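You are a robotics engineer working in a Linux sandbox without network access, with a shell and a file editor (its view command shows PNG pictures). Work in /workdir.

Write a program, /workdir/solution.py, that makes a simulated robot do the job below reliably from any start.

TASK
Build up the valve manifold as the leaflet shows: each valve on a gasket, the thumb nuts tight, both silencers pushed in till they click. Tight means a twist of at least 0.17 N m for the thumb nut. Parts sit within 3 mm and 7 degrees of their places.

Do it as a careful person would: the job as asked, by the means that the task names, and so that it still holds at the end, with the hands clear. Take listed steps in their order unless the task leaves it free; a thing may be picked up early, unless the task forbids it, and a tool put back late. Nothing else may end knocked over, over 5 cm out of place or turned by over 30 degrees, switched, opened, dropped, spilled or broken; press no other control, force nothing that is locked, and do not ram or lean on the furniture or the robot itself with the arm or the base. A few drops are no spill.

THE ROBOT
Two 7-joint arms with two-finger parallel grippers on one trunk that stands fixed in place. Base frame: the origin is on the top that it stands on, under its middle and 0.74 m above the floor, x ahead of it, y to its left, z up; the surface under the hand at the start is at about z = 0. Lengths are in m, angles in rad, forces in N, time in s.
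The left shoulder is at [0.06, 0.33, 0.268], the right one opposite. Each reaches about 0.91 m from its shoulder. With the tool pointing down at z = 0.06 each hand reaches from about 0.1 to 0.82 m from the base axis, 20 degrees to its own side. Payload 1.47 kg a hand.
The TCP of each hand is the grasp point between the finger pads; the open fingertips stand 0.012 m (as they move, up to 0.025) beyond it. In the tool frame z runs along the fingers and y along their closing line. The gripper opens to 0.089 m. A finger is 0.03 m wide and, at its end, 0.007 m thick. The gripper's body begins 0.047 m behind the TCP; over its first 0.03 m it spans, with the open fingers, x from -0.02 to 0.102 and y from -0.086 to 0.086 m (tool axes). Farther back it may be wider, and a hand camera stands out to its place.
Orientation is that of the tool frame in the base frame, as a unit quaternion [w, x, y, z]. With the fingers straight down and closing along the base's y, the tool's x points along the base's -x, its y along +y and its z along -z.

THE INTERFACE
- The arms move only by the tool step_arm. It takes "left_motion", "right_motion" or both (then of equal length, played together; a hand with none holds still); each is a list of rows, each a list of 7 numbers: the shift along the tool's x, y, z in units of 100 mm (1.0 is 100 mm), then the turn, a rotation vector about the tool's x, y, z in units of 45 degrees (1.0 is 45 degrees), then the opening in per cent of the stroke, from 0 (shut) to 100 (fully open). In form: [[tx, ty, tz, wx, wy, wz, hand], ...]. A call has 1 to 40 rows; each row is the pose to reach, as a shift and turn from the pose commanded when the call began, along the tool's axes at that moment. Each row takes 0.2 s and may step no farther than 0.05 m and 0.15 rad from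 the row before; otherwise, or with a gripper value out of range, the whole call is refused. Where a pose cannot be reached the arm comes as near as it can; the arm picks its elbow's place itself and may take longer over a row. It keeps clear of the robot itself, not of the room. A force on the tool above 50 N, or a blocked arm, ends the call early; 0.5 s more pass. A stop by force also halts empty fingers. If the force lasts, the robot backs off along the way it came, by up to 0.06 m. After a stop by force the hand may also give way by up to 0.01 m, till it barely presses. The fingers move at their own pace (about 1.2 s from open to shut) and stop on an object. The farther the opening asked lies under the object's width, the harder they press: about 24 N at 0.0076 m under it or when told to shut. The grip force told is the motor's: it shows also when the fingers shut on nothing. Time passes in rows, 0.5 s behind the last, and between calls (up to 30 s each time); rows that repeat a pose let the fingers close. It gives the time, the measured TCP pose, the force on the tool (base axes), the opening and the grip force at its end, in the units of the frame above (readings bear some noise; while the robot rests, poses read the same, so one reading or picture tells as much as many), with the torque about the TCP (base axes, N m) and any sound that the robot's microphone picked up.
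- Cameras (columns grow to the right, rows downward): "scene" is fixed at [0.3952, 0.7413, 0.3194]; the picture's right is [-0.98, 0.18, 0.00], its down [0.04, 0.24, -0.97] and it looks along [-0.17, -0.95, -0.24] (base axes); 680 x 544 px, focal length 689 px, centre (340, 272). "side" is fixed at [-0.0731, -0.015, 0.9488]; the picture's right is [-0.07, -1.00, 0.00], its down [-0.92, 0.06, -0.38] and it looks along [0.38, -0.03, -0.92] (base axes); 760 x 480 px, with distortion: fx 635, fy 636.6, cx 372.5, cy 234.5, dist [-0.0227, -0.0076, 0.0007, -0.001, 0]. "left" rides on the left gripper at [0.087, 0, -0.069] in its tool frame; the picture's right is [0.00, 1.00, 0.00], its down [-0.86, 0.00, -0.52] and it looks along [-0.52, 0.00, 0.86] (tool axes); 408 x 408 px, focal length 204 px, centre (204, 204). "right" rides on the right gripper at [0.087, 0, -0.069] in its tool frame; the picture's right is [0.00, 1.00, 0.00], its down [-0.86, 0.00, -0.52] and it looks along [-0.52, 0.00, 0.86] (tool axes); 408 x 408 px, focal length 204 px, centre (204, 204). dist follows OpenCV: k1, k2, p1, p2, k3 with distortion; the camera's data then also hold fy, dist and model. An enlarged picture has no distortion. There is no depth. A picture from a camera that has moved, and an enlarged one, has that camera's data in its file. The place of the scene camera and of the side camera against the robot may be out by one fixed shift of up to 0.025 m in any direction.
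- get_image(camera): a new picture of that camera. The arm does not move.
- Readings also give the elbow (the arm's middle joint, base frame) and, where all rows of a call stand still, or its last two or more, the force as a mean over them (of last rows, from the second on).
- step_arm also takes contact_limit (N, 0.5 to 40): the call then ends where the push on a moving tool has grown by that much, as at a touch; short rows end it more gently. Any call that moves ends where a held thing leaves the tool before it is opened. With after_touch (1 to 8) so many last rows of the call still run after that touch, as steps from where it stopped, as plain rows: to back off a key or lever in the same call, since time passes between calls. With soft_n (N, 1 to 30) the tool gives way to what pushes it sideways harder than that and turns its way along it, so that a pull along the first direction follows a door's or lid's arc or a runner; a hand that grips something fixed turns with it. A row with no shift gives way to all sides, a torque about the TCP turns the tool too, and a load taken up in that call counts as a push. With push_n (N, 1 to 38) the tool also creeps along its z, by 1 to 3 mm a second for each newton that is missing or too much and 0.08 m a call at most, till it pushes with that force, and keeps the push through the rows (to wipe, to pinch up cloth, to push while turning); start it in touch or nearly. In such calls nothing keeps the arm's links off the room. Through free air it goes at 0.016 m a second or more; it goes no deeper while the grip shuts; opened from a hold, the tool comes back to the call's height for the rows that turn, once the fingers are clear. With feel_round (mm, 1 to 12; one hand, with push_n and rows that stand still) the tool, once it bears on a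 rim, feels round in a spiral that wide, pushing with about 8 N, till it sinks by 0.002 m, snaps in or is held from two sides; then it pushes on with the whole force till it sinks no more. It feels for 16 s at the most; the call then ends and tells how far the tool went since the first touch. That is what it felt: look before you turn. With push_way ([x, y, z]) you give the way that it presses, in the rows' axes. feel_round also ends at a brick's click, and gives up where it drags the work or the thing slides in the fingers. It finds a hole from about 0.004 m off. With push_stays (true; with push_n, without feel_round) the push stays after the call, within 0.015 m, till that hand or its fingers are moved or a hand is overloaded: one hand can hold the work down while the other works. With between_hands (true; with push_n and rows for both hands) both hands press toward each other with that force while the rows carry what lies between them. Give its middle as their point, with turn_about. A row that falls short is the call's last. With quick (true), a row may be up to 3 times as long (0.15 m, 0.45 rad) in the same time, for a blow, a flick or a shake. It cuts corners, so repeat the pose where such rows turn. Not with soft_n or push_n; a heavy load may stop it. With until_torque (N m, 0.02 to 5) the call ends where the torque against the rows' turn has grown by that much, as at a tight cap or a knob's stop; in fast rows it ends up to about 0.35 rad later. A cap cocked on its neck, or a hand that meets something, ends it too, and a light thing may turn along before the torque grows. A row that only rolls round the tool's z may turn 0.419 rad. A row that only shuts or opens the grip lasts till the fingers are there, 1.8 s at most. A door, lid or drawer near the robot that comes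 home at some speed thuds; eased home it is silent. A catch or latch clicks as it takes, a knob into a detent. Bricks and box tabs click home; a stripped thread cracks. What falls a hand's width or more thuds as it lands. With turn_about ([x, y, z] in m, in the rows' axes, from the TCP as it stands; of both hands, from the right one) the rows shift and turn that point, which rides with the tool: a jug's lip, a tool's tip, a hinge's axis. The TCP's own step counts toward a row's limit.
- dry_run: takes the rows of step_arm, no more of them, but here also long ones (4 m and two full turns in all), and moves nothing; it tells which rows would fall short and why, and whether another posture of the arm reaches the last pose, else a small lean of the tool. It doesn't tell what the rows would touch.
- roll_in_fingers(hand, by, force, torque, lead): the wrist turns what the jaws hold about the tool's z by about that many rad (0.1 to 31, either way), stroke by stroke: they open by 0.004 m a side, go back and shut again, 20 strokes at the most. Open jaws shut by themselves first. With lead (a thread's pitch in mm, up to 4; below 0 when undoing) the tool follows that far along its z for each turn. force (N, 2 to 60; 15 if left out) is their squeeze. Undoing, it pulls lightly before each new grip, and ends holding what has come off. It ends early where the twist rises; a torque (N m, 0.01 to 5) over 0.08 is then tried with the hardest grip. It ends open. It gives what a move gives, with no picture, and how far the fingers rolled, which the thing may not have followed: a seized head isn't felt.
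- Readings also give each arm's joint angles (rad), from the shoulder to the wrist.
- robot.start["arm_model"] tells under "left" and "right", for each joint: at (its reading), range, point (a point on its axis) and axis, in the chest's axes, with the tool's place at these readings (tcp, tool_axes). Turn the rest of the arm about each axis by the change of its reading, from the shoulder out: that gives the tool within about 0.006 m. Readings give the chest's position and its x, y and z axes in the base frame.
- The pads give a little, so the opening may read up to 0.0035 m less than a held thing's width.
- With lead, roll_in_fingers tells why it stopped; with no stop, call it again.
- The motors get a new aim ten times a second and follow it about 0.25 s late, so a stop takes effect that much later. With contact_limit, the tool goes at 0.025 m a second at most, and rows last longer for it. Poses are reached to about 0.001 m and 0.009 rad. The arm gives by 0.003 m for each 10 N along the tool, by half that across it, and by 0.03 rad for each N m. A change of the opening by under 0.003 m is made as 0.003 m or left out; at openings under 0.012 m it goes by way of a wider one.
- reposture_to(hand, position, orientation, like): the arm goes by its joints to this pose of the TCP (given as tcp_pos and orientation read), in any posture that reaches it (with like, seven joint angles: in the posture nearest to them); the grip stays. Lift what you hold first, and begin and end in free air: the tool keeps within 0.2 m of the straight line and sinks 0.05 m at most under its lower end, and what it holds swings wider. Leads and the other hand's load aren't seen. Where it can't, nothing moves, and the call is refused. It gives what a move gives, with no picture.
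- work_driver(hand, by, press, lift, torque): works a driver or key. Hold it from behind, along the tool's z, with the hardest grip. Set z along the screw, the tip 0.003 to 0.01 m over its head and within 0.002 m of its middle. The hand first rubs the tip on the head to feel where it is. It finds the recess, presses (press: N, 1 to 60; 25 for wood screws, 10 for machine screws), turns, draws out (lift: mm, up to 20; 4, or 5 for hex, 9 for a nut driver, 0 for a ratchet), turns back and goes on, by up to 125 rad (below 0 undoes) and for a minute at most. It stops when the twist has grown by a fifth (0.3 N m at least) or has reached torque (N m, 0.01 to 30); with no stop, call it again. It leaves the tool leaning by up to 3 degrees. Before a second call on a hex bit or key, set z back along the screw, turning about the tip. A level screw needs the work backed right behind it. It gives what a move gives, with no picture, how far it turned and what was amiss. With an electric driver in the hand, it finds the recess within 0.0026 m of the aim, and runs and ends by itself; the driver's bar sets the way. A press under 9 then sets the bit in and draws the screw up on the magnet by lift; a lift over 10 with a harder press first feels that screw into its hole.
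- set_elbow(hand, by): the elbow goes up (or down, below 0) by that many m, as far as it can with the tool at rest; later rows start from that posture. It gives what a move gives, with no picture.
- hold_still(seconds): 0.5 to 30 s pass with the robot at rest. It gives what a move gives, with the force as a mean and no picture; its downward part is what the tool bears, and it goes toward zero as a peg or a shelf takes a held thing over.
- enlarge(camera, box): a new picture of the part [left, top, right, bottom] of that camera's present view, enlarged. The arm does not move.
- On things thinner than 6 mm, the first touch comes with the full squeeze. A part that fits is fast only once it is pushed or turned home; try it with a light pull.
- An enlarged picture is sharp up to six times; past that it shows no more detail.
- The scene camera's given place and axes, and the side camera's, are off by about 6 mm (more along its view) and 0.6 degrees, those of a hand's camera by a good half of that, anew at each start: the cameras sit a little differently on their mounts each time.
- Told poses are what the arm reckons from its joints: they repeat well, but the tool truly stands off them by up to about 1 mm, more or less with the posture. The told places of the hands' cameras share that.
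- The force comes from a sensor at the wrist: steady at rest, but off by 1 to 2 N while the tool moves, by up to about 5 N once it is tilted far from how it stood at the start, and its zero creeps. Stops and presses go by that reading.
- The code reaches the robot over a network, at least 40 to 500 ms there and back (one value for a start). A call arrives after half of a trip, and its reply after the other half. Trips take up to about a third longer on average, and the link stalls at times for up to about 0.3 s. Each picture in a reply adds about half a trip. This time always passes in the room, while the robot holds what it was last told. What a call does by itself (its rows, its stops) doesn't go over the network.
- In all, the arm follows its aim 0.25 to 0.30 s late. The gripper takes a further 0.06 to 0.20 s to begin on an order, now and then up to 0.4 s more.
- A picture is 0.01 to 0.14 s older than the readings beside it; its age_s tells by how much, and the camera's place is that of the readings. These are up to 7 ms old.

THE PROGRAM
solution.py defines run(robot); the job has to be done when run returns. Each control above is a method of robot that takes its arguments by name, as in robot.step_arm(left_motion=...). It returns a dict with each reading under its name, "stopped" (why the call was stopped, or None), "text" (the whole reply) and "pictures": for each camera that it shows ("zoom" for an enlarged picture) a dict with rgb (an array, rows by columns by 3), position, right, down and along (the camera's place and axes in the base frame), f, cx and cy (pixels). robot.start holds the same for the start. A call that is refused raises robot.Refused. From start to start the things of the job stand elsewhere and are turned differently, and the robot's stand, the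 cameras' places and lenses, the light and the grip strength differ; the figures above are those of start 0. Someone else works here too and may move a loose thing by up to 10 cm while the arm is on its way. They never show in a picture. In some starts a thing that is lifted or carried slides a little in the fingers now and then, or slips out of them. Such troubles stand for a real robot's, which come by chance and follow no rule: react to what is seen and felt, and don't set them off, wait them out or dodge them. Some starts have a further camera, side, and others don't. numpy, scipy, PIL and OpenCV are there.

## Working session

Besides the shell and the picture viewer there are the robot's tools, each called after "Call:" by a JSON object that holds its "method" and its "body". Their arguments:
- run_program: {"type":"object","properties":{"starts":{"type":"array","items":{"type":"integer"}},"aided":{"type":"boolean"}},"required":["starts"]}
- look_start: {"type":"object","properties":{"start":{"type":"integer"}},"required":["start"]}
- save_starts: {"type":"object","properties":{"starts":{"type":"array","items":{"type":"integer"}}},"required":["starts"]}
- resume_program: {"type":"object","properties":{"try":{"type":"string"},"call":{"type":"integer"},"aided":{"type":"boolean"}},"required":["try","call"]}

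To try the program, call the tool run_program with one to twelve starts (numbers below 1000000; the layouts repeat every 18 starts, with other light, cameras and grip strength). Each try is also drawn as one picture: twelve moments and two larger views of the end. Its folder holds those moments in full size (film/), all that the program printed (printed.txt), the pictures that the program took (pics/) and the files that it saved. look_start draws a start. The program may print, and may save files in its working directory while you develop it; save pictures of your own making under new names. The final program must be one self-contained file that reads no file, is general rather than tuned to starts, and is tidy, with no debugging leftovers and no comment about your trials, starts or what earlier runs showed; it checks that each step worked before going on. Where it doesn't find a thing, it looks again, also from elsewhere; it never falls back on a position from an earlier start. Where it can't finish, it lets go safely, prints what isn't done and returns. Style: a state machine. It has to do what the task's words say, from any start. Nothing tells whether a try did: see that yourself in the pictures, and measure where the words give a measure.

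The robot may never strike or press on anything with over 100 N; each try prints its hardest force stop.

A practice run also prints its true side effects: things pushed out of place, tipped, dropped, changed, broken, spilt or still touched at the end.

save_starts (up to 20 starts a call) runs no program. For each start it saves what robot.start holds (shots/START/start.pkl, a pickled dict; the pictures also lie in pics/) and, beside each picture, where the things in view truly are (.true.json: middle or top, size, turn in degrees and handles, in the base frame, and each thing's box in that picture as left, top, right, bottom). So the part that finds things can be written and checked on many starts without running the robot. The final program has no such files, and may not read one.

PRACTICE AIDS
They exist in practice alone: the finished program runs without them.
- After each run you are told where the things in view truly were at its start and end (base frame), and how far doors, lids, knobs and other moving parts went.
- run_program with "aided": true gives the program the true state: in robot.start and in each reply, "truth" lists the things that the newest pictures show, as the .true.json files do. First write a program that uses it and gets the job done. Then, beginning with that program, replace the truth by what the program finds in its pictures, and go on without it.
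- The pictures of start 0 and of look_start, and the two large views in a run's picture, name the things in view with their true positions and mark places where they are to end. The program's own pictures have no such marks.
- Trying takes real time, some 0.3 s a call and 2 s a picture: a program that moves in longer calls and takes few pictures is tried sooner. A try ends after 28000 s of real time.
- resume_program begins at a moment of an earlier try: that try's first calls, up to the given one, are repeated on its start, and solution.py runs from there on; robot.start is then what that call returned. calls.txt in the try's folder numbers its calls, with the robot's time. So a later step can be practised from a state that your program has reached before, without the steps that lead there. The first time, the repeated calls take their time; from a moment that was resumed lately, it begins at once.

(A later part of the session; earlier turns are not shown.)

```bash
cd /workdir && cat later/d_room.py && cat later/e_job.py
```

```text
# ------------------------------------------------------------------ room to move

TRAY_POINTS = np.vstack([frame(-x, x, y, 12)[:, :3] for x, y in ((74.5, 92), (72, 89.5))]
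                        + [ring(35, y, z, r)[:, :3] for y in (-30, 30) for z in (14, 22) for r in (4, 8)]
                        + [ring(-35, y, 11, 2, count=4)[:, :3] for y in (-54, 0, 54)])
MANIFOLD_POINTS = np.vstack([slab(-50, 50, -132, 132, 0, 6), grid((-3, 3), np.add.outer(STATIONS, (-3, 3)).ravel(), range(6, 43, 6))])
ROBOT_POINTS = np.vstack([ring(x, y, z, radius, count=36)[:, :3] for z in range(10, 340, 15)
                          for x, y, radius in ((60, 330, 70), (60, -330, 70), (20, 0, 70))])


class Room:
    """What is known to stand where, as points that a hand has to keep off."""

    def __init__(self, manifold):
        self.manifold, self.tray = manifold, None
        self.loose, self.built = [], []
        leaflet = slab(0, 193, -260, 260, 0, 10) @ np.array([[1, 0, 1.4], [0, 1, 0], [0, 0, 0]]) + (0.135, 0, 0)
        beyond_trays = [slab(-150, 350, *sorted((side * near, side * far)), z, 15)
                        for side in (-1, 1) for near, far, z in ((390, 430, 50), (430, 620, 120))]
        wall = grid(range(-150, 350, 20), [-620], range(120, 400, 20))
        self.fixed = np.vstack([place(manifold, MANIFOLD_POINTS), ROBOT_POINTS,
                                np.vstack([leaflet, wall, *beyond_trays]) + manifold[:3, 3] * (1, 1, 0)])

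    def obstacles(self, but=None):
        tray = [] if self.tray is None else [place(self.tray, TRAY_POINTS)]
        return np.vstack([self.fixed, *tray] + [part.points for part in self.loose + self.built if part is not but])

    def floor(self, xy):
        """By how much a part at these places would rest higher than in a tray."""
        x, y = (xy - self.manifold[:2, 3]).T
        heights = np.where((np.abs(x) < 0.04) & (np.abs(y) < 0.12), MANIFOLD_TOP - TRAY_FLOOR, 0)
        for part in self.built:
            if part.kind in VALVES.values():
                x, y = (xy - part.pose[:2, 3]).T
                heights[(np.abs(x - 0.011) < 0.043) & (np.abs(y) < 0.02)] = part.pose[2, 3] + VALVE_HEIGHT - TRAY_FLOOR
        return heights

    def is_built_in(self, part):
        return any(other.kind is part.kind and np.linalg.norm((other.middle - part.middle)[:2]) < 12 * MM for other in self.built)


def crowding(tool, opening, obstacles):
    """Nothing for a gap of 5 mm between hand and obstacles, a little for a narrower one and a lot for an overlap."""
    gap = clearance(tool, opening, obstacles) / MM
    return 3 * max(0.0, 1 - gap / 5) + 10 * max(0.0, 0.5 - gap)


# ------------------------------------------------------------------ grasps

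ALL_YAWS = np.arange(0, 360, 15) * DEG
SLANT = 55 * DEG  # a lying silencer is gripped with this tilt, so that the hand can stand it up


@dataclass(eq=False)
class Grasp:
    """The pads close on point, over width, and reach by depth below it; they come down with gap on either side."""
    part: Part
    point: np.ndarray
    depth: float
    yaw: float
    tilt: float
    width: float
    gap: float = 4 * MM

    @property
    def opening(self):
        return self.width + 2 * self.gap

    @property
    def tool(self):
        sine, cosine = abs(np.sin(self.tilt)), np.cos(self.tilt)
        along_tip = min(self.depth / (sine + 1e-9), 2 * FINGER_HALF_WIDTH)
        up_the_sides = (2 * self.depth - along_tip * sine) / cosine
        middle = (-np.copysign(FINGER_HALF_WIDTH - along_tip / 2, self.tilt), 0, fingertip(self.width) - up_the_sides / 2)
        return tool_pose(self.point, self.yaw, self.tilt) @ shift(*np.negative(middle))


def slanted_grasp(part, height=38):
    axis = part.pose[:3, 2]
    return Grasp(part, place(part.pose, (0, 0, height * MM)), 6.5 * MM, np.arctan2(axis[1], axis[0]), SLANT, 15 * MM)


def grasps(part):
    """The ways to grip the part, as (cost, grasp)."""
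    kind, T = part.kind, part.pose
    if kind is LYING_SILENCER:
        yaw = slanted_grasp(part).yaw
        for height in (30, 34, 38, 42):
            yield abs(height - 38) / 20, slanted_grasp(part, height)
        for flip, depth, gap in itertools.product((0, np.pi), (6, 3.5), (4, 2.5)):
            cost = 2.5 + (6 - depth) / 4 + (4 - gap) / 2
            for height in range(10, 59, 4):
                yield cost + abs(height - 34) / 20, Grasp(part, place(T, (0, 0, height * MM)), depth * MM, yaw + flip, 0, 15 * MM, gap * MM)
            yield cost + 3, Grasp(part, place(T, (0, 0, 25.5 * MM)), depth * MM, yaw + flip + np.pi / 2, 0, 51 * MM, gap * MM)
        return
    if kind.is_round:
        yaws, gaps = ALL_YAWS, (4, 2.5)
        height, depths = (11.5, (6.5, 3.5)) if kind is NUT else (41, (11,))
    else:
        yaws, gaps = heading(T) + np.array([0, np.pi]), (6, 3)
        height, depths = (1.5, (4.5,)) if kind is GASKET else (18, (10,))
    for yaw, tilt, depth, gap in itertools.product(yaws, (0, 12, 24, 35, -12, -24), depths, gaps):
        yield (abs(tilt) / 10 + (depths[0] - depth) / 3 + (gaps[0] - gap) / 2,
               Grasp(part, place(T, (0, 0, height * MM)), depth * MM, yaw, tilt * DEG, kind.width, gap * MM))


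def squared(part):
    """The part, given in the tool frame; a round one is turned about its axis until its y is the fingers' closing line."""
    if not part.kind.is_round:
        return part
    x, y, _ = part.pose[1, :3]
    return Part(part.kind, part.pose @ turn(z=np.arctan2(-x, y)))


# ------------------------------------------------------------------ the job

CALIBRATION_VIEWS = [(0, 25, (0.01, 0, 0.11)), (85, 0, (0, 0, 0.1)), (170, 0, (-0.01, 0, 0.1)), (60, -25, (0, 0, 0.1)),
                     (0, -30, (0, 0, 0.09)), (0, 0, (0, 0.05, 0.09)), (0, 0, (0, -0.05, 0.09))]  # yaw, tilt, place over the manifold
LOOKOUTS = [(0.01, 0.26), (0, 0.08), (-0.08, 0.2), (0.03, 0.38), (0, -0.08), (-0.12, 0), (0.08, 0.2), (0, -0.24)]  # y toward the hand's side
NUT_LOOSE = 6.5 * MM  # a nut that is only put on stands this much above its seat
TIGHT = 0.19          # N m, with a margin
MOST_TRIES = 7


class State(Enum):
    GET_READY = auto()
    CALIBRATE = auto()
    READ_LEAFLET = auto()
    NEXT_STEP = auto()
    FIND = auto()
    PICK = auto()
    SET_ASIDE = auto()
    CARRY = auto()
    LOWER = auto()
    PLUG_IN = auto()
    PRESS_HOME = auto()
    SCREW_DOWN = auto()
    TIGHTEN = auto()
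    CHECK = auto()
    RECOVER = auto()
    FINISH = auto()
    DONE = auto()


@dataclass
class Step:
    title: str
    hand: Hand
    kind: Kind
    seat: np.ndarray  # the part's pose on the manifold
    fast: bool = False
    tries: int = 0


class Job:
    """The state machine: each state is the method of its name and gives the next state."""

    def __init__(self, robot):
        readings = {key: value for key, value in robot.start.items() if key != "pictures"}
        self.hands = self.left, self.right = [Hand(robot, name, readings) for name in ("left", "right")]
        self.hand, self.room, self.steps = self.right, None, None
        self.grasp, self.seat, self.misses = None, None, []
        self.setbacks = 0

    @property
    def step(self):
        return self.steps[0]

    def run(self, state=State.GET_READY):
        while state is not State.DONE:
            try:
                state = getattr(self, state.name.lower())()
            except Trouble as trouble:
                print(f"{state.name}: {trouble}")
                self.setbacks += 1
                state = State.RECOVER if self.setbacks < MOST_TRIES else State.FINISH

    # -------------------------------------------------------------- shared moves

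    def take_turn(self, hand):
        if hand is not self.hand:
            self.hand.park()
            self.hand = hand

    def view_of(self, point, distance, radius, tilt=25 * DEG):
        """A picture of the point from above, or None if the arm can't get there."""
        hand = self.hand
        hand.opening = STROKE
        for yaw in (60, 20, 100):
            if hand.travel(looking_at(np.array(point), distance, hand.side * yaw * DEG, tilt)):
                return hand.look(point, radius)
        return None

    def close_view(self, part):
        centre = (part.points.min(0) + part.points.max(0)) / 2
        return self.hand.look(centre, np.linalg.norm(part.points - centre, axis=1).max() + 12 * MM)

    def load_in_room(self):
        return Part(self.hand.load.kind, self.hand.tcp @ self.hand.load.pose)

    def follow_load(self):
        """Looks how the part sits in the fingers now."""
        hand, part = self.hand, self.load_in_room()
        if abs(hand.width - self.grasp.width) > 4 * MM:
            raise Trouble(f"the {part.kind.name} is no longer in the fingers")
        slid = [raised(hand.tcp @ shift(x * MM) @ hand.load.pose, -z * MM) for x in (0, -3, 3) for z in (0, 3, 6, -3)]
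        T, share = best_fit([self.close_view(part)], part.kind, slid, (1.5, 0.5, 1.5, 0.5, 3, 1), enough=0.8)
        if share < 0.5:
            raise Trouble(f"the {part.kind.name} doesn't sit in the fingers as it should")
        hand.load = Part(part.kind, inv(hand.tcp) @ T)

    def let_go(self):
        hand = self.hand
        hand.grip(min(hand.width + 9 * MM, STROKE))
        hand.load = None
        hand.go(raised(hand.aim, 40 * MM), step=0.02, settle=0)

    def put_down(self, options):
        tool, = self.hand.reach(options, 15 * MM)
        self.hand.feel(raised(tool, -4 * MM), 5)
        self.let_go()

    def press(self, force, round_about):
        """Pushes the held part down, feeling round for its hole by that many mm."""
        hand = self.hand
        return hand.play([hand.aim] * 2, push_n=force, feel_round=round_about, push_way=list(-hand.aim[2, :3]))

    # -------------------------------------------------------------- getting ready

    def get_ready(self):
        for hand in self.hands:
            hand.opening = STROKE
            hand.park()
        return State.CALIBRATE

    def calibrate(self):
        for hand in (self.right, self.left):
            if hand.manifold is None:
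                self.take_turn(hand)
                self.calibrate_camera(self.find_manifold())
        self.room = Room(self.left.manifold)
        self.left.tall_things = self.right.tall_things = self.room.fixed
        return State.READ_LEAFLET

    def find_manifold(self):
        known = [tuple(hand.manifold[:2, 3]) for hand in self.hands if hand.manifold is not None]
        for x, y in known + list(itertools.product((0.28, 0.37, 0.22), (-0.04, 0.05, -0.13, 0.14, -0.22))):
            view = self.view_of((x, y, MANIFOLD_TOP), 0.25 - 0.01 * self.setbacks, 0.125)
            sighting = view and sight_ports(view)
            if sighting:
                return sighting[0]
        raise Trouble("the manifold is nowhere to be seen")

    def calibrate_camera(self, rough):
        hand, sightings = self.hand, []
        for yaw, tilt, over in CALIBRATION_VIEWS:
            if hand.travel(tool_pose(place(rough, over), hand.side * yaw * DEG, tilt * DEG)):
                view = hand.look(rough[:3, 3], 0.062)
                sighting = sight_ports(view, rough)
                if sighting:
                    sightings.append((view, *sighting[1:]))
        if len(sightings) < 5:
            raise Trouble(f"the {hand.name} camera saw the ports too seldom")
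        correction, manifold, scatter = solve_camera(sightings, rough)
        if scatter > 0.5 * MM:
            raise Trouble(f"the {hand.name} camera's views don't agree")
        hand.correction, hand.manifold = correction, manifold

    def read_leaflet(self):
        for aside in (0, -0.08, 0.08):
            point = self.room.manifold[:3, 3] + (0.17, aside, 0.02)
            view = self.view_of(point, 0.25, 0.17, -12 * DEG)
            colours = view and valve_order(view, self.room.manifold)
            if colours:
                break
        else:
            raise Trouble("the valves' order can't be read from the leaflet")
        layers = [(self.left, [GASKET] * 3, 0), (self.left, [VALVES[colour] for colour in colours], GASKET_THICK),
                  (self.right, [NUT] * 3, GASKET_THICK + VALVE_HEIGHT)]
        self.steps = [Step(f"{kind.name} on station {number}", hand, kind, shift(0, y * MM, z))
                      for hand, kinds, z in layers for number, kind, y in zip((1, 2, 3), kinds, STATIONS)]
        self.steps += [Step(f"silencer in the {side} exhaust", self.right, STANDING_SILENCER, shift(0, y * MM, -STEM_LENGTH))
                       for side, y in zip(("left", "right"), EXHAUSTS)]
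        return State.NEXT_STEP

    # -------------------------------------------------------------- fetching a part

    def next_step(self):
        if not self.steps:
            return State.FINISH
        self.setbacks, self.misses = 0, []
        self.step.hand.out_of_reach.clear()
        self.take_turn(self.step.hand)
        return State.FIND

    def find(self):
        hand, room = self.hand, self.room
        self.step.tries += 1
        if self.step.tries > MOST_TRIES:
            return State.FINISH
        for x, y in LOOKOUTS:
            centre = np.r_[room.manifold[:2, 3] + (x, hand.side * y), 0.01]
            view = self.view_of(centre, 0.27, 0.14)
            if view is None:
                continue
            looks = looks_of(view, centre[2])
            tray = find_tray(view, looks)
            room.tray = room.tray if tray is None else tray
            room.loose = [part for part in survey(view, looks, centre, 0.14, room.floor) if not room.is_built_in(part)]
            wanted = [part for part in room.loose if part.kind.name == self.step.kind.name]
            while wanted:
                part = self.hover(wanted, 70 * MM).part
                T = confirm(part, self.close_view(part))
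                if T is not None:
                    part.pose = T
                    return State.PICK
                wanted.remove(part)
        raise Trouble(f"no {self.step.kind.name} is to be seen")

    def hover(self, parts, above):
        """Chooses a grasp for one of the parts and brings the hand over it."""
        options = []
        for part in parts:
            obstacles = self.room.obstacles(but=part)
            for cost, grasp in grasps(part):
                tried = sum(alike(grasp.tool, miss) for miss in self.misses)
                options.append((cost + crowding(grasp.tool, grasp.opening, obstacles) + 3 * tried, grasp.tool, grasp))
        _, self.grasp = self.hand.reach(options, above)
        return self.grasp

    def pick(self):
        hand, part = self.hand, self.grasp.part
        grasp = self.hover([part], 65 * MM)
        self.misses.append(grasp.tool)
        hand.grip(grasp.opening)
        hand.go(raised(grasp.tool, 35 * MM))
        if hand.feel(grasp.tool, 5):
            if hand.tcp[2, 3] > grasp.tool[2, 3] + grasp.depth - 1 * MM:
                raise Trouble(f"the fingers met something on their way down to the {part.kind.name}")
            hand.go(raised(hand.aim, 1 * MM))
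        hand.grip(0)
        if abs(hand.width - grasp.width) > 4 * MM:
            raise Trouble(f"the fingers didn't close on the {part.kind.name}")
        hand.load = squared(Part(part.kind, inv(hand.tcp) @ part.pose))
        hand.go(raised(hand.aim, 30 * MM), step=0.015)
        self.room.loose.remove(part)
        return State.SET_ASIDE if part.kind is LYING_SILENCER and not grasp.tilt else State.CARRY

    def set_aside(self):
        """Lays the silencer down where the hand has room to grip it at a slant."""
        hand, room, options = self.hand, self.room, []
        obstacles, was = room.obstacles(), self.grasp.part
        in_tray = room.tray is not None
        base = room.tray if in_tray else flat(*was.middle[:2], 0)
        for (x, y, _), yaw in itertools.product(slab(-40, 40, -60, 60, 0, 10), ALL_YAWS[::2]):
            lying = flat(x, y, TRAY_FLOOR + 8 * MM if in_tray else was.middle[2], yaw) @ LYING_SILENCER.rest @ shift(z=-26 * MM)
            part = Part(LYING_SILENCER, base @ lying)
            gap = np.linalg.norm(part.points[::5, None] - obstacles[np.linalg.norm(obstacles - part.middle, axis=1) < 0.05], axis=2).min(initial=1)
            if gap > 8 * MM:
                again = slanted_grasp(part)
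                put = part.pose @ inv(was.pose) @ self.grasp.tool
                cost = crowding(put, self.grasp.opening + 4 * MM, obstacles) + crowding(again.tool, again.opening + 8 * MM, obstacles)
                options.append((cost + np.hypot(x, y) / 0.1, put, again.tool))
        options.sort(key=lambda option: option[0])
        self.put_down([(cost + 2 * hand.strain(again), put) for cost, put, again in options[:300]])
        return State.FIND

    # -------------------------------------------------------------- building it in

    def over_seat(self, by):
        """The tool pose that holds the part this far above its seat."""
        return raised(self.seat, by) @ inv(self.hand.load.pose)

    def above_seat(self):
        return self.load_in_room().pose[2, 3] - self.seat[2, 3]

    @property
    def entry(self):
        """How far above its seat the part meets its stud or port."""
        return STEM_LENGTH if self.step.kind is STANDING_SILENCER else STUD_HEIGHT - self.step.seat[2, 3]

    def carry(self):
        hand, obstacles = self.hand, self.room.obstacles()
        self.follow_load()
        held = inv(hand.load.pose)
        seats = [hand.manifold @ self.step.seat @ turn(z=yaw) for yaw in (ALL_YAWS if self.step.kind.is_round else [0])]
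        options = [(crowding(seat @ held, self.grasp.width + 9 * MM, obstacles), seat @ held, seat) for seat in seats]
        _, self.seat = hand.reach(options, self.entry + 8 * MM)
        return State.PLUG_IN if self.step.kind is STANDING_SILENCER else State.LOWER

    def line_up(self):
        self.follow_load()
        self.hand.go(self.over_seat(self.entry + 5 * MM), step=0.01)

    def lower(self):
        hand = self.hand
        rest = {GASKET: 3 * MM, NUT: NUT_LOOSE}.get(self.step.kind, 0)  # under a gasket the fingertips touch first
        for _ in range(3):
            self.line_up()
            hand.feel(self.over_seat(-2 * MM), 5)
            if self.above_seat() > self.entry - 2.5 * MM:
                self.press(8, 4)
                hand.feel(raised(hand.aim, -2 * MM - self.above_seat()), 5)
            if self.above_seat() < rest + 2.5 * MM:
                self.let_go()
                return State.CHECK
            hand.go(raised(hand.aim, self.entry + 8 * MM - self.above_seat()), step=0.01)
        raise Trouble(f"the {self.step.kind.name} doesn't go down on its stud")

    def plug_in(self):
        hand = self.hand
        for _ in range(3):
            self.line_up()
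            hand.feel(self.over_seat(0), 5)
            reply = self.press(25, 3)
            self.step.fast = "snap" in reply["text"] or "click" in reply["text"]
            if self.above_seat() < self.entry - 1.5 * MM:
                self.let_go()
                return State.CHECK
            hand.go(raised(hand.aim, 10 * MM), step=0.01)
        raise Trouble("the silencer doesn't enter its port")

    def press_home(self):
        """Pushes on the silencer's top with shut fingers."""
        hand = self.hand
        top = place(hand.manifold @ self.step.seat, (0, 0, 51 * MM))
        hand.opening = 0
        pressed, = hand.reach([(0, tool_pose(top + (0, 0, fingertip(0)), hand.side * yaw * DEG)) for yaw in (30, 60, 90)], 25 * MM, 6)
        reply = hand.play(hand.rows_to([raised(pressed, -10 * MM)], 2 * MM, 0.05), contact_limit=28)
        self.step.fast = "snap" in reply["text"] or "click" in reply["text"]
        hand.go(raised(pressed, 30 * MM), settle=0)
        return State.CHECK

    def on_nut(self, yaw, by=0.0):
        return tool_pose(place(self.hand.manifold @ self.step.seat, (0, 0, 7 * MM + fingertip(NUT.width) + by)), yaw)

    def roll(self, angle, **options):
        """Rolls the tool about its own axis, clockwise from above."""
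        count = int(abs(angle) / 0.41) + 1
        return self.hand.play([self.hand.aim @ turn(z=angle * (i + 1) / count) for i in range(count)], **options)

    def stroke(self, length, torque, press=0.0):
        """Turns the open hand back, grips the nut and turns it. Tells whether the twist rose to torque."""
        hand = self.hand
        hand.grip(NUT.width + 8 * MM)
        self.roll(-np.clip(2.5 - hand.side * hand.joints[6], 0, length))
        hand.go(self.on_nut(tool_yaw(hand.aim), press))
        hand.grip(0)
        if abs(hand.width - NUT.width) > 3 * MM:
            raise Trouble("the fingers didn't close on the nut")
        if press:
            hand.play([raised(hand.aim, -press)])
        reply = self.roll(min(length, 2.8 + hand.side * hand.joints[6]), until_torque=torque)
        return "torque" in (reply["stopped"] or "")

    def screw_down(self):
        hand = self.hand
        hand.opening = NUT.width + 8 * MM
        on_nut, = hand.reach([(0, self.on_nut(0))], 25 * MM)
        if hand.feel(on_nut, 5):
            raise Trouble("the fingers met something on their way down to the nut")
        for stroke in range(13):
            if self.stroke(5.0, 0.08, 1.5 * MM if stroke == 0 else 0):
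                return State.TIGHTEN
        raise Trouble("the nut doesn't come to its seat")

    def tighten(self):
        for _ in range(12):
            if self.stroke(3.2, TIGHT):
                self.step.fast = True
                break
        self.let_go()
        return State.CHECK

    def check(self):
        """Looks whether and how the step's part sits on the manifold."""
        hand, step = self.hand, self.step
        seat = hand.manifold @ step.seat
        hand.opening = STROKE
        hand.reach([(abs(yaw - 30) / 20, tool_pose(place(seat, (0.01, 0, 0.1)), hand.side * yaw * DEG)) for yaw in (30, 60, 0)])
        view = self.close_view(Part(step.kind, seat))
        T, share = best_fit([view], step.kind, [raised(seat, z * MM) for z in (0, 4, 8, 12)], (0.4, 0.4, 3, 1, 1, 4))
        off = as_vector(inv(seat) @ T)
        if share < 0.65 or np.linalg.norm(off[:2]) > 2 * MM or np.linalg.norm(off[3:]) > 5 * DEG:
            return State.FIND
        if off[2] < 2 * MM and (step.fast or not step.kind.is_round):
            self.room.built.append(Part(step.kind, seat))
            self.steps.pop(0)
            return State.NEXT_STEP
        step.tries += 1
        if step.tries > MOST_TRIES:
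            return State.FINISH
        return {NUT: State.SCREW_DOWN, STANDING_SILENCER: State.PRESS_HOME}.get(step.kind, State.FIND)

    # -------------------------------------------------------------- setbacks and the end

    def free_hand(self):
        """Puts back what the hand still holds, and lifts it clear."""
        hand = self.hand
        hand.resync()
        if hand.load and hand.width > 5 * MM:
            self.put_down([(0, self.grasp.tool)])
        else:
            self.let_go()

    def recover(self):
        self.free_hand()
        if self.setbacks > 1:
            self.hand.park()
        if self.steps is None:
            return State.GET_READY if self.room is None else State.READ_LEAFLET
        return State.CHECK

    def finish(self):
        for action in (self.free_hand, self.hand.park):
            try:
                action()
            except Trouble as trouble:
                print(f"FINISH: {trouble}")
        if self.steps is None:
            print("Not done: nothing is built.")
        elif self.steps:
            print("Not done:", "; ".join(step.title for step in self.steps))
        else:
            print("The manifold is built.")
        return State.DONE


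def run(robot):
    Job(robot).run()
```

```bash
cd /workdir && cat harness.py stub.py dev.py summ.py exp_drop.py ed.py ld.py viewfit.py
```

```text
# development harness: logs, keeps views, saves the job at each state so that a try can be resumed
import sys; sys.path.insert(0,'/workdir')
import dev
from dev import *
import json, traceback, copy
OUT=open('o.txt','a'); LOG=[]; EL=[]
def P(*a): print(*a,file=OUT,flush=True)
dev.P=P
def things(r):
    T=r.get('truth')
    return [] if T is None else T['things'] if isinstance(T,dict) else T
class Wrap:
    def __init__(s,robot,n=0): s.r=robot; s.start=robot.start; s.Refused=robot.Refused; s.n=n; s.t=0; s.truth=[]
    def __getstate__(s): return {}
    def __getattr__(s,name):
        if name.startswith('__'): raise AttributeError(name)
        f=getattr(s.r,name)
        def call(**k):
            try: r=f(**k)
            except s.Refused as e: P('   REFUSED',name,e); raise
            s.n+=1; s.t=r.get('time_s',s.t)
            if r.get('pictures') : s.truth=things(r)
            opts={a:(np.round(b,2).tolist() if isinstance(b,list) else b) for a,b in k.items() if not a.endswith('motion')}
            if name=='dry_run':
                if 'fall short' in r['text']: P('     dry:',r['text'][20:150])
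            elif name=='reposture_to':
                h=k['hand']; dq=np.abs(np.array(r[h+'_joint angles'])-k['like']).max()
                EL.append((s.n,h,r[h+'_tcp_pos'],r[h+'_elbow'],r[h+'_joint angles'],CUR.get('state')))
                if dq>0.4 or r['stopped']: P(f'   #{s.n} REPOSTURE',np.array(k['like']),r[h+'_joint angles'],r[h+'_tcp_pos'],r['stopped'])
            elif name=='step_arm':
                h='left' if 'left_motion' in k else 'right'
                extra=[f'{a}={b}' for a,b in r.items() if not a.startswith(('left_','right_','chest')) and 'joints allow' not in a and not a.startswith('stopped in') and a not in('time_s','pictures','truth','text','stopped')]
                EL.append((s.n,h,r[h+'_tcp_pos'],r[h+'_elbow'],r[h+'_joint angles'],CUR.get('state')))
                if opts or r['stopped'] or extra:
                    P(f'   #{s.n} {s.t:.0f}s',opts,len(k[h+'_motion']),'|',r['stopped'] and r['stopped'].split(';')[0].replace('stopped in ','').replace('the force on the tool changed by as much as was asked','TOUCH').replace('the torque grew by the amount asked','TORQUE').replace(f' ({h} hand)',''),'|',np.round(np.array(r[h+'_tcp_pos'])*1e3,1),'F',r[h+'_wrist_force'],'T',r[h+'_ft_torque'],'w',r[h+'_grip_width'],r[h+'_grasp_force'],'q7',r[h+'_joint angles'][6],*extra)
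            return r
        return call
CUR={}
_fit=dev.best_fit
def fit_logged(views,kind,guesses,slack,**k):
    T,share=_fit(views,kind,guesses,slack,**k); model=kind.edges; guess=guesses[0]
    caller=sys._getframe(1); names=[]
    while caller and len(names)<6: names.append(caller.f_code.co_name); caller=caller.f_back
    if 'survey' not in names:
        who=[n for n in names if n in('confirm','follow_load','check','pick','inspect','line_up')]
        P(f'   fit {who[:1]} v{len(LOG)-1} share {share:.2f} moved',vec(inv(guess)@T),'at',vec(T)[:3])
        LOG[-1].setdefault('fits',[]).append((model.__name__,T,share,guess))
    return T,share
dev.best_fit=fit_logged
_look=Hand.look
def look_logged(self,*a):
    v=_look(self,*a); LOG.append(dict(tag=CUR.get('state'),view=pack(v),hand=self.name,n=self.robot.n,truth=self.robot.truth))
    if len(a)==2 and a[1]<0.061:
        near=[(t['name'],t['centre'],t.get('yaw'),t.get('tilt')) for t in self.robot.truth if np.linalg.norm(np.array(t['centre'])-a[0])<0.03 and 'manifold' not in t['name'] and 'tray' not in t['name']]
        if near: P('   truth',*near)
    return v
Hand.look=look_logged
dev.print=lambda *a:(P('PRINT',*a),print(*a))
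def slim(job):
    return job
def patch_states(w):
    for st in State:
        name=st.name.lower()
        if not hasattr(Job,name): continue
        def make(f,st):
            def g(self):
                CUR['state']=st.name
                extra=self.steps[0].title if self.steps else ''
                P(f'{st.name} #{w.n} {w.t:.0f}s {extra}')
                if st.name in('NEXT_STEP','FIND','SCREW_DOWN','TIGHTEN','CARRY','PICK','CHECK','PLUG_IN','LOWER'): save(self,st,w.n)
                out=f(self)
                if st.name=='CALIBRATE':
                    for h in self.hands: P('  ',h.name,vec(h.correction),vec(h.manifold))
                if st.name=='FIND': P('   loose',[(p.kind.name[:3],vec(p.pose)[:3].round().tolist()) for p in self.room.loose])
                if st.name=='PICK':
                    g=self.grasp; P('   grasp',g.point*1e3,'depth',g.depth,'yaw',round(g.yaw/DEG),'tilt',round(g.tilt/DEG),'gap',g.gap,'width',self.hand.width,self.hand.reading('grasp_force'),'held',vec(self.hand.load.pose))
                if st.name=='CARRY': P('   yaw',round(tool_yaw(self.hand.aim)/DEG),self.hand.joints)
                return out
            return g
        setattr(Job,name,make(getattr(Job,name),st))
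class Pk(pickle.Pickler):
    def persistent_id(s,o):
        if isinstance(o,Kind): return KINDS.index(o)
        if isinstance(o,View) and s.drop or isinstance(o,Wrap): return -1
class Un(pickle.Unpickler):
    def persistent_load(s,i): return KINDS[i] if i>=0 else None
def save(job,st,n):
    os.makedirs('states',exist_ok=True)
    with open(f'states/{n}.pkl','wb') as f:
        p=Pk(f); p.drop=True; p.dump((job,st.name))
def main(robot,resume=None,tweak=None):
    t0=time.time()
    if resume:
        job,st=Un(open(f'/workdir/runs/{resume[0]}/states/{resume[1]}.pkl','rb')).load(); st=State[st]
        w=Wrap(robot,resume[1])
        for h in job.hands: h.robot=w
    else:
        w=Wrap(robot); job=Job(w); st=State.GET_READY
    if tweak: st=tweak(job,w) or st
    patch_states(w)
    try: job.run(st)
    except BaseException: P(traceback.format_exc()); raise
    finally:
        P('END',w.t,time.time()-t0); pickle.dump(LOG,open('log.pkl','wb')); pickle.dump(EL,open('elbow.pkl','wb'))
exec(open('/workdir/harness.py').read())
def run(robot): main(robot)
import glob, pickle, time, sys, os
sys.path.insert(0,'/workdir')
_src=''.join(open(f).read() for f in sorted(glob.glob('/workdir/src/*.py')))
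open('/tmp/_sol_%d.py'%os.getpid(),'w').write(_src)
exec(compile(_src,'/tmp/_sol_%d.py'%os.getpid(),'exec'))
np.set_printoptions(precision=2,suppress=True,linewidth=170)
def vec(T):
    v=as_vector(T); return np.r_[v[:3]*1e3,v[3:]/DEG]
def overlay(view,samples,T,k=2,im=None,col=(0,255,255)):
    if im is None: im=cv2.resize(view.rgb.clip(0,255).astype(np.uint8),None,fx=k,fy=k,interpolation=cv2.INTER_CUBIC)
    if callable(samples): samples=samples(place(inv(T),view.eye))
    P=place(T,samples[:,:3]); s=view.sees(P)
    for u,ok in zip(view.project(P)*k-0.5,s):
        if abs(u).max()<1e4: cv2.circle(im,(int(round(u[0]*16)),int(round(u[1]*16))),16,col if ok else (255,0,255),-1,cv2.LINE_AA,4)
    return im
def pack(v): 
    d=dict(v.__dict__); d['rgb']=d['rgb'].astype(np.uint8); return d
def unpack(d):
    v=View.__new__(View); v.__dict__.update(d); v.rgb=v.rgb.astype(np.float32); return v
import sys,re,pickle,numpy as np,glob
for d in sys.argv[1:]:
    o=open(d+'/o.txt').read().splitlines()
    E=pickle.load(open(d+'/elbow.pkl','rb'))
    ey=min(e[3][1] for e in E[3:] if e[1]=='right')
    grips=[float(l.split('width')[1].split()[1]) for l in o if l.startswith('   grasp')]
    print('==',d,o[-1],'elbow',round(ey,2),'grip',np.median(grips) if grips else None,'picks',len(grips),'aside',sum(l.startswith('SET_ASIDE') for l in o),'press',sum(l.startswith('PRESS_HOME') for l in o))
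    for i,l in enumerate(o):
        if l.startswith(('PRINT','Traceback')) or 'REPOSTURE' in l or 'REFUSED' in l or 'dry:' in l or 'leant' in l: print('  ',i+1,l[:170])
exec(open('/workdir/harness.py').read())
def run(robot):
    w=Wrap(robot); job=Job(w); patch_states(w); t0=time.time()
    rng=np.random.default_rng(int(abs(robot.start['right_tcp_pos'][1])*1e4))
    D=[]
    try:
        job.get_ready(); job.calibrate(); job.read_leaflet(); steps=list(job.steps)
        def overview(h):
            job.take_turn(h); h.opening=STROKE
            for yaw in (0,30):
                if h.travel(tool_pose(place(h.manifold,(0.01,0,0.13)),h.side*yaw*DEG)):
                    v=h.look(h.manifold[:3,3],0.135); D.append(dict(tag='over',view=pack(v),hand=h.name,manifold=h.manifold,truth=w.truth))
        overview(job.left)
        for i in (0,1,3,4,6,7,8):
            try:
                job.steps=[steps[i]]; job.next_step(); job.find(); job.pick(); h=job.hand
                a=h.lifted(h.aim); h.go(a,settle=0)
                seat=(h.manifold@steps[i].seat)[:3,3]; way=(seat-a[:3,3])*(1,1,0); f=rng.uniform(0.0,0.8)
                n=int(np.linalg.norm(way)/0.035)+1; rows=[]
                for k in range(n+2):
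                    if k/n>=f: h.opening=0.05
                    rows.append(h.row(shift(*(way*min(k+1,n)/n))@a))
                h.call('step_arm',**{h.name+'_motion':rows}); h.resync(); h.load=None; h.grip(STROKE)
            except Trouble as e:
                P('TROUBLE',e); job.free_hand()
        overview(job.right)
        seen={}
        for h in (job.right,job.left):
            job.take_turn(h); found=[]
            for x,y in ((0.01,0.26),(0,0.08),(0,-0.08),(-0.08,0.2)):
                c=np.r_[job.room.manifold[:2,3]+(x,h.side*y),0.01]
                v=job.view_of(c,0.27,0.14)
                if v is None: continue
                D.append(dict(tag='far',view=pack(v),hand=h.name,centre=c,manifold=h.manifold,truth=w.truth))
                for t in w.truth:
                    if t['name'] in (('thumb nut',) if h.side<0 else ('valve gasket','solenoid valve')) and not any(np.allclose(t['centre'],u['centre'],atol=0.003) for u in found): found.append(t)
            for t in found:
                P('REST',t['name'],t['centre'],t.get('yaw'),t.get('tilt'))
                if h.side>0 and not t.get('tilt'): continue
                for yaw in (rng.uniform(-60,60),rng.uniform(100,260)):
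                    try:
                        if h.travel(tool_pose(np.array(t['centre'])+(0,0,0.095),yaw*DEG)):
                            v=h.look(np.array(t['centre']),0.032 if h.side<0 else 0.06); D.append(dict(tag='near',view=pack(v),hand=h.name,thing=t,manifold=h.manifold,truth=w.truth))
                    except Trouble as e: P('TROUBLE',e)
    except BaseException: P(traceback.format_exc())
    finally:
        pickle.dump(D,open('drops.pkl','wb')); P('END',w.t,time.time()-t0)
def edit(path,*pairs):
    s=open(path).read()
    for a,b in pairs:
        assert s.count(a)==1,(s.count(a),a)
        s=s.replace(a,b)
    open(path,'w').write(s)
import io,contextlib,os
os.makedirs('/tmp/h',exist_ok=True); _c=os.getcwd(); os.chdir('/tmp/h')
exec(open('/workdir/harness.py').read()); os.chdir(_c)
def load(run,n): return Un(open(f'/workdir/runs/{run}/states/{n}.pkl','rb')).load()[0]
from dev import *
from PIL import Image
def tile(run,idx,size=500):
    L=pickle.load(open(f'runs/{run}/log.pkl','rb')); out=[]
    for i in idx:
        e=L[i]; v=unpack(e['view']); k=size/v.rgb.shape[1]; im=None
        fits=e.get('fits',[])
        im=cv2.resize(v.rgb.clip(0,255).astype(np.uint8),None,fx=k,fy=k,interpolation=cv2.INTER_CUBIC)
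        if fits:
            name,T,share,guess=max(fits,key=lambda f:f[2])
            im=overlay(v,globals()[name],T,k,im)
        cv2.putText(im,f"{i} {e['tag']}",(4,16),0,0.5,(255,255,0),1)
        out.append(im[:size,:size])
    return out
if __name__=='__main__':
    ims=[]
    for a in sys.argv[1:]:
        run,idx=a.split(':'); ims+=tile(run,[int(i) for i in idx.split(',')])
    n=min(3,len(ims)); ims+=[np.zeros_like(ims[0])]*(-len(ims)%n)
    Image.fromarray(np.vstack([np.hstack(ims[i:i+n]) for i in range(0,len(ims),n)])).save('v/fit.png')
```

```bash
cd /workdir && ls runs | tail -20 && python summ.py runs/025_* && cat t_far.py | head -40 && ls runs/025_start2* | head -30
```

```text
021_start0
021_start20
021_start21
021_start27
022_start19
023_start19
023_start29
024_start19
025_start20
025_start21
025_start26
025_start27
025_start28
025_start29
026_start30
026_start31
026_start32
026_start33
026_start34
026_start35
== runs/025_start20 END 1226.6 850.3993849754333 elbow -0.39 grip 27.9 picks 13 aside 2 press 0
   284 PRINT The manifold is built.
== runs/025_start21 END 1161.8 882.7188677787781 elbow -0.41 grip 28.05 picks 16 aside 7 press 0
   231 PRINT SET_ASIDE: the right arm reaches none of the poses that would do
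   244 PRINT SET_ASIDE: the right arm reaches none of the poses that would do
   257 PRINT SET_ASIDE: the right arm reaches none of the poses that would do
   270 PRINT SET_ASIDE: the right arm reaches none of the poses that would do
   283 PRINT SET_ASIDE: the right arm reaches none of the poses that would do
   296 PRINT SET_ASIDE: the right arm reaches none of the poses that would do
   309 PRINT SET_ASIDE: the right arm reaches none of the poses that would do
   312 PRINT Not done: silencer in the left exhaust; silencer in the right exhaust
== runs/025_start26 END 1175.9 855.5721318721771 elbow -0.44 grip 28.0 picks 10 aside 0 press 0
   106 PRINT LOWER: the yellow valve doesn't go down on its stud
   240 PRINT FIND: no thumb nut is to be seen
   246 PRINT FIND: no thumb nut is to be seen
   252 PRINT FIND: no thumb nut is to be seen
   258 PRINT FIND: no thumb nut is to be seen
   264 PRINT FIND: no thumb nut is to be seen
   270 PRINT FIND: no thumb nut is to be seen
   278 PRINT Not done: thumb nut on station 3; silencer in the left exhaust; silencer in the right exhaust
== runs/025_start27 END 1109.5 870.9205138683319 elbow -0.46 grip 24.9 picks 12 aside 1 press 1
   282 PRINT The manifold is built.
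== runs/025_start28 END 1357.3 839.9953999519348 elbow -0.4 grip 27.75 picks 10 aside 0 press 0
   203    #515 REPOSTURE [ 0.96  0.11  0.    2.19 -0.02  1.03 -0.08] [0.824, 0.065, 0.089, 2.231, -0.03, 1.049, -0.054] [0.3111, -0.0133, 0.1314] stopped (right hand): the held 
   204 PRINT CARRY: the right hand was stopped: stopped (right hand): the held thing left the tool; the commanded pose is now the measured one
   214 PRINT PICK: the fingers didn't close on the thumb nut
   223 PRINT PICK: the fingers didn't close on the thumb nut
   252 PRINT FIND: the right arm reaches none of the poses that would do
   257 PRINT FIND: no thumb nut is to be seen
   262 PRINT FIND: no thumb nut is to be seen
   269 PRINT Not done: thumb nut on station 3; silencer in the left exhaust; silencer in the right exhaust
== runs/025_start29 END 1304.1 898.6758418083191 elbow -0.41 grip 27.8 picks 13 aside 2 press 1
   289 PRINT The manifold is built.
from dev import *
S=pickle.load(open('farset.pkl','rb'))
NAME={'gasket':'valve gasket','thumb nut':'thumb nut','silencer':'silencer'}
def floor_for(truth):
    m=[t for t in truth if 'manifold' in t['name']]
    def floor(view,pixels):
        z=np.full(len(pixels),TRAY_FLOOR)
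        if m:
            x,y,_=(view.on_level(pixels,MANIFOLD_TOP+0.008)-m[0]['centre']).T
            z[(abs(x)<0.038)&(abs(y)<0.124)]=MANIFOLD_TOP
        return z
    return floor
def centre(p): return place(p.pose,(p.kind.bulk.min(0)+p.kind.bulk.max(0))/2)
def evaluate(i,strewn=False):
    e=S[i]; v=unpack(e['view']); kinds=KINDS[:4] if e['hand']=='left' else KINDS[4:]
    t0=time.time(); found=survey(v,kinds,floor_for(e['truth']),strewn); dt=time.time()-t0
    names={NAME.get(k.name,'solenoid valve') for k in kinds}
    tr=[t for t in e['truth'] if t['name'] in names and v.sees(np.array([t['centre']]),0.015)[0] and np.all(np.abs(v.project(t['centre'])-204)<175)]
    m=[t for t in e['truth'] if 'manifold' in t['name']]
    built=lambda c:not e.get('drop') and m and abs(c[1]-m[0]['centre'][1])<0.125 and abs(c[0]-m[0]['centre'][0])<0.05
    out=[]; used=set()
    for p in found:
        c=centre(p); hit=None
        for k,t in enumerate(e['truth']):
            if t['name']==NAME.get(p.kind.name,'solenoid valve') and np.linalg.norm(v.project(t['centre'])-v.project(c))*0.69<9: hit=t; used.add(id(t))
        out.append((p.kind.name.split()[-1][:3],p.sureness,hit,round(lean(p.pose)/DEG),c,bool(built(c))))
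    missed=[t for t in tr if id(t) not in used and not built(t['centre'])]
    return i,out,missed,dt
def ev(a): return evaluate(*a)
if __name__=='__main__':
    import multiprocessing as mp
    cv2.setNumThreads(1)
    sel=eval(sys.argv[1]); strewn=len(sys.argv)>2
    R=mp.Pool(2).map(ev,[(i,strewn) for i in sel]); pickle.dump(R,open('/tmp/R.pkl','wb'))
    for k in('gas','val','nut','sil'):
        T=np.sort([o[1] for r in R for o in r[1] if o[0]==k and o[2] and not o[5]]); F=np.sort([o[1] for r in R for o in r[1] if o[0]==k and not o[2] and not o[5]])[::-1]
        print(k,'true',len(T),T[:10],'med',round(np.median(T),2) if len(T) else 0,'false',len(F),F[:12])
    print('time',np.mean([r[3] for r in R]),max(r[3] for r in R))
    for i,out,missed,dt in R:
        wrong=[(o[0],float(round(o[1],2)),o[3],o[2].get('tilt')) for o in out if o[2] and not o[5] and o[2].get('tilt') is not None and min(abs(o[2]['tilt']-o[3]),abs(180-o[2]['tilt']-o[3]) if o[0]=='gas' else 99)>12]
runs/025_start20:
calls.txt
elbow.pkl
film
film.png
log.pkl
o.txt
pics
printed.txt
solution.py
states

runs/025_start21:
calls.txt
elbow.pkl
film
film.png
log.pkl
o.txt
pics
printed.txt
solution.py
states

runs/025_start26:
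calls.txt
elbow.pkl
film
film.png
log.pkl
```

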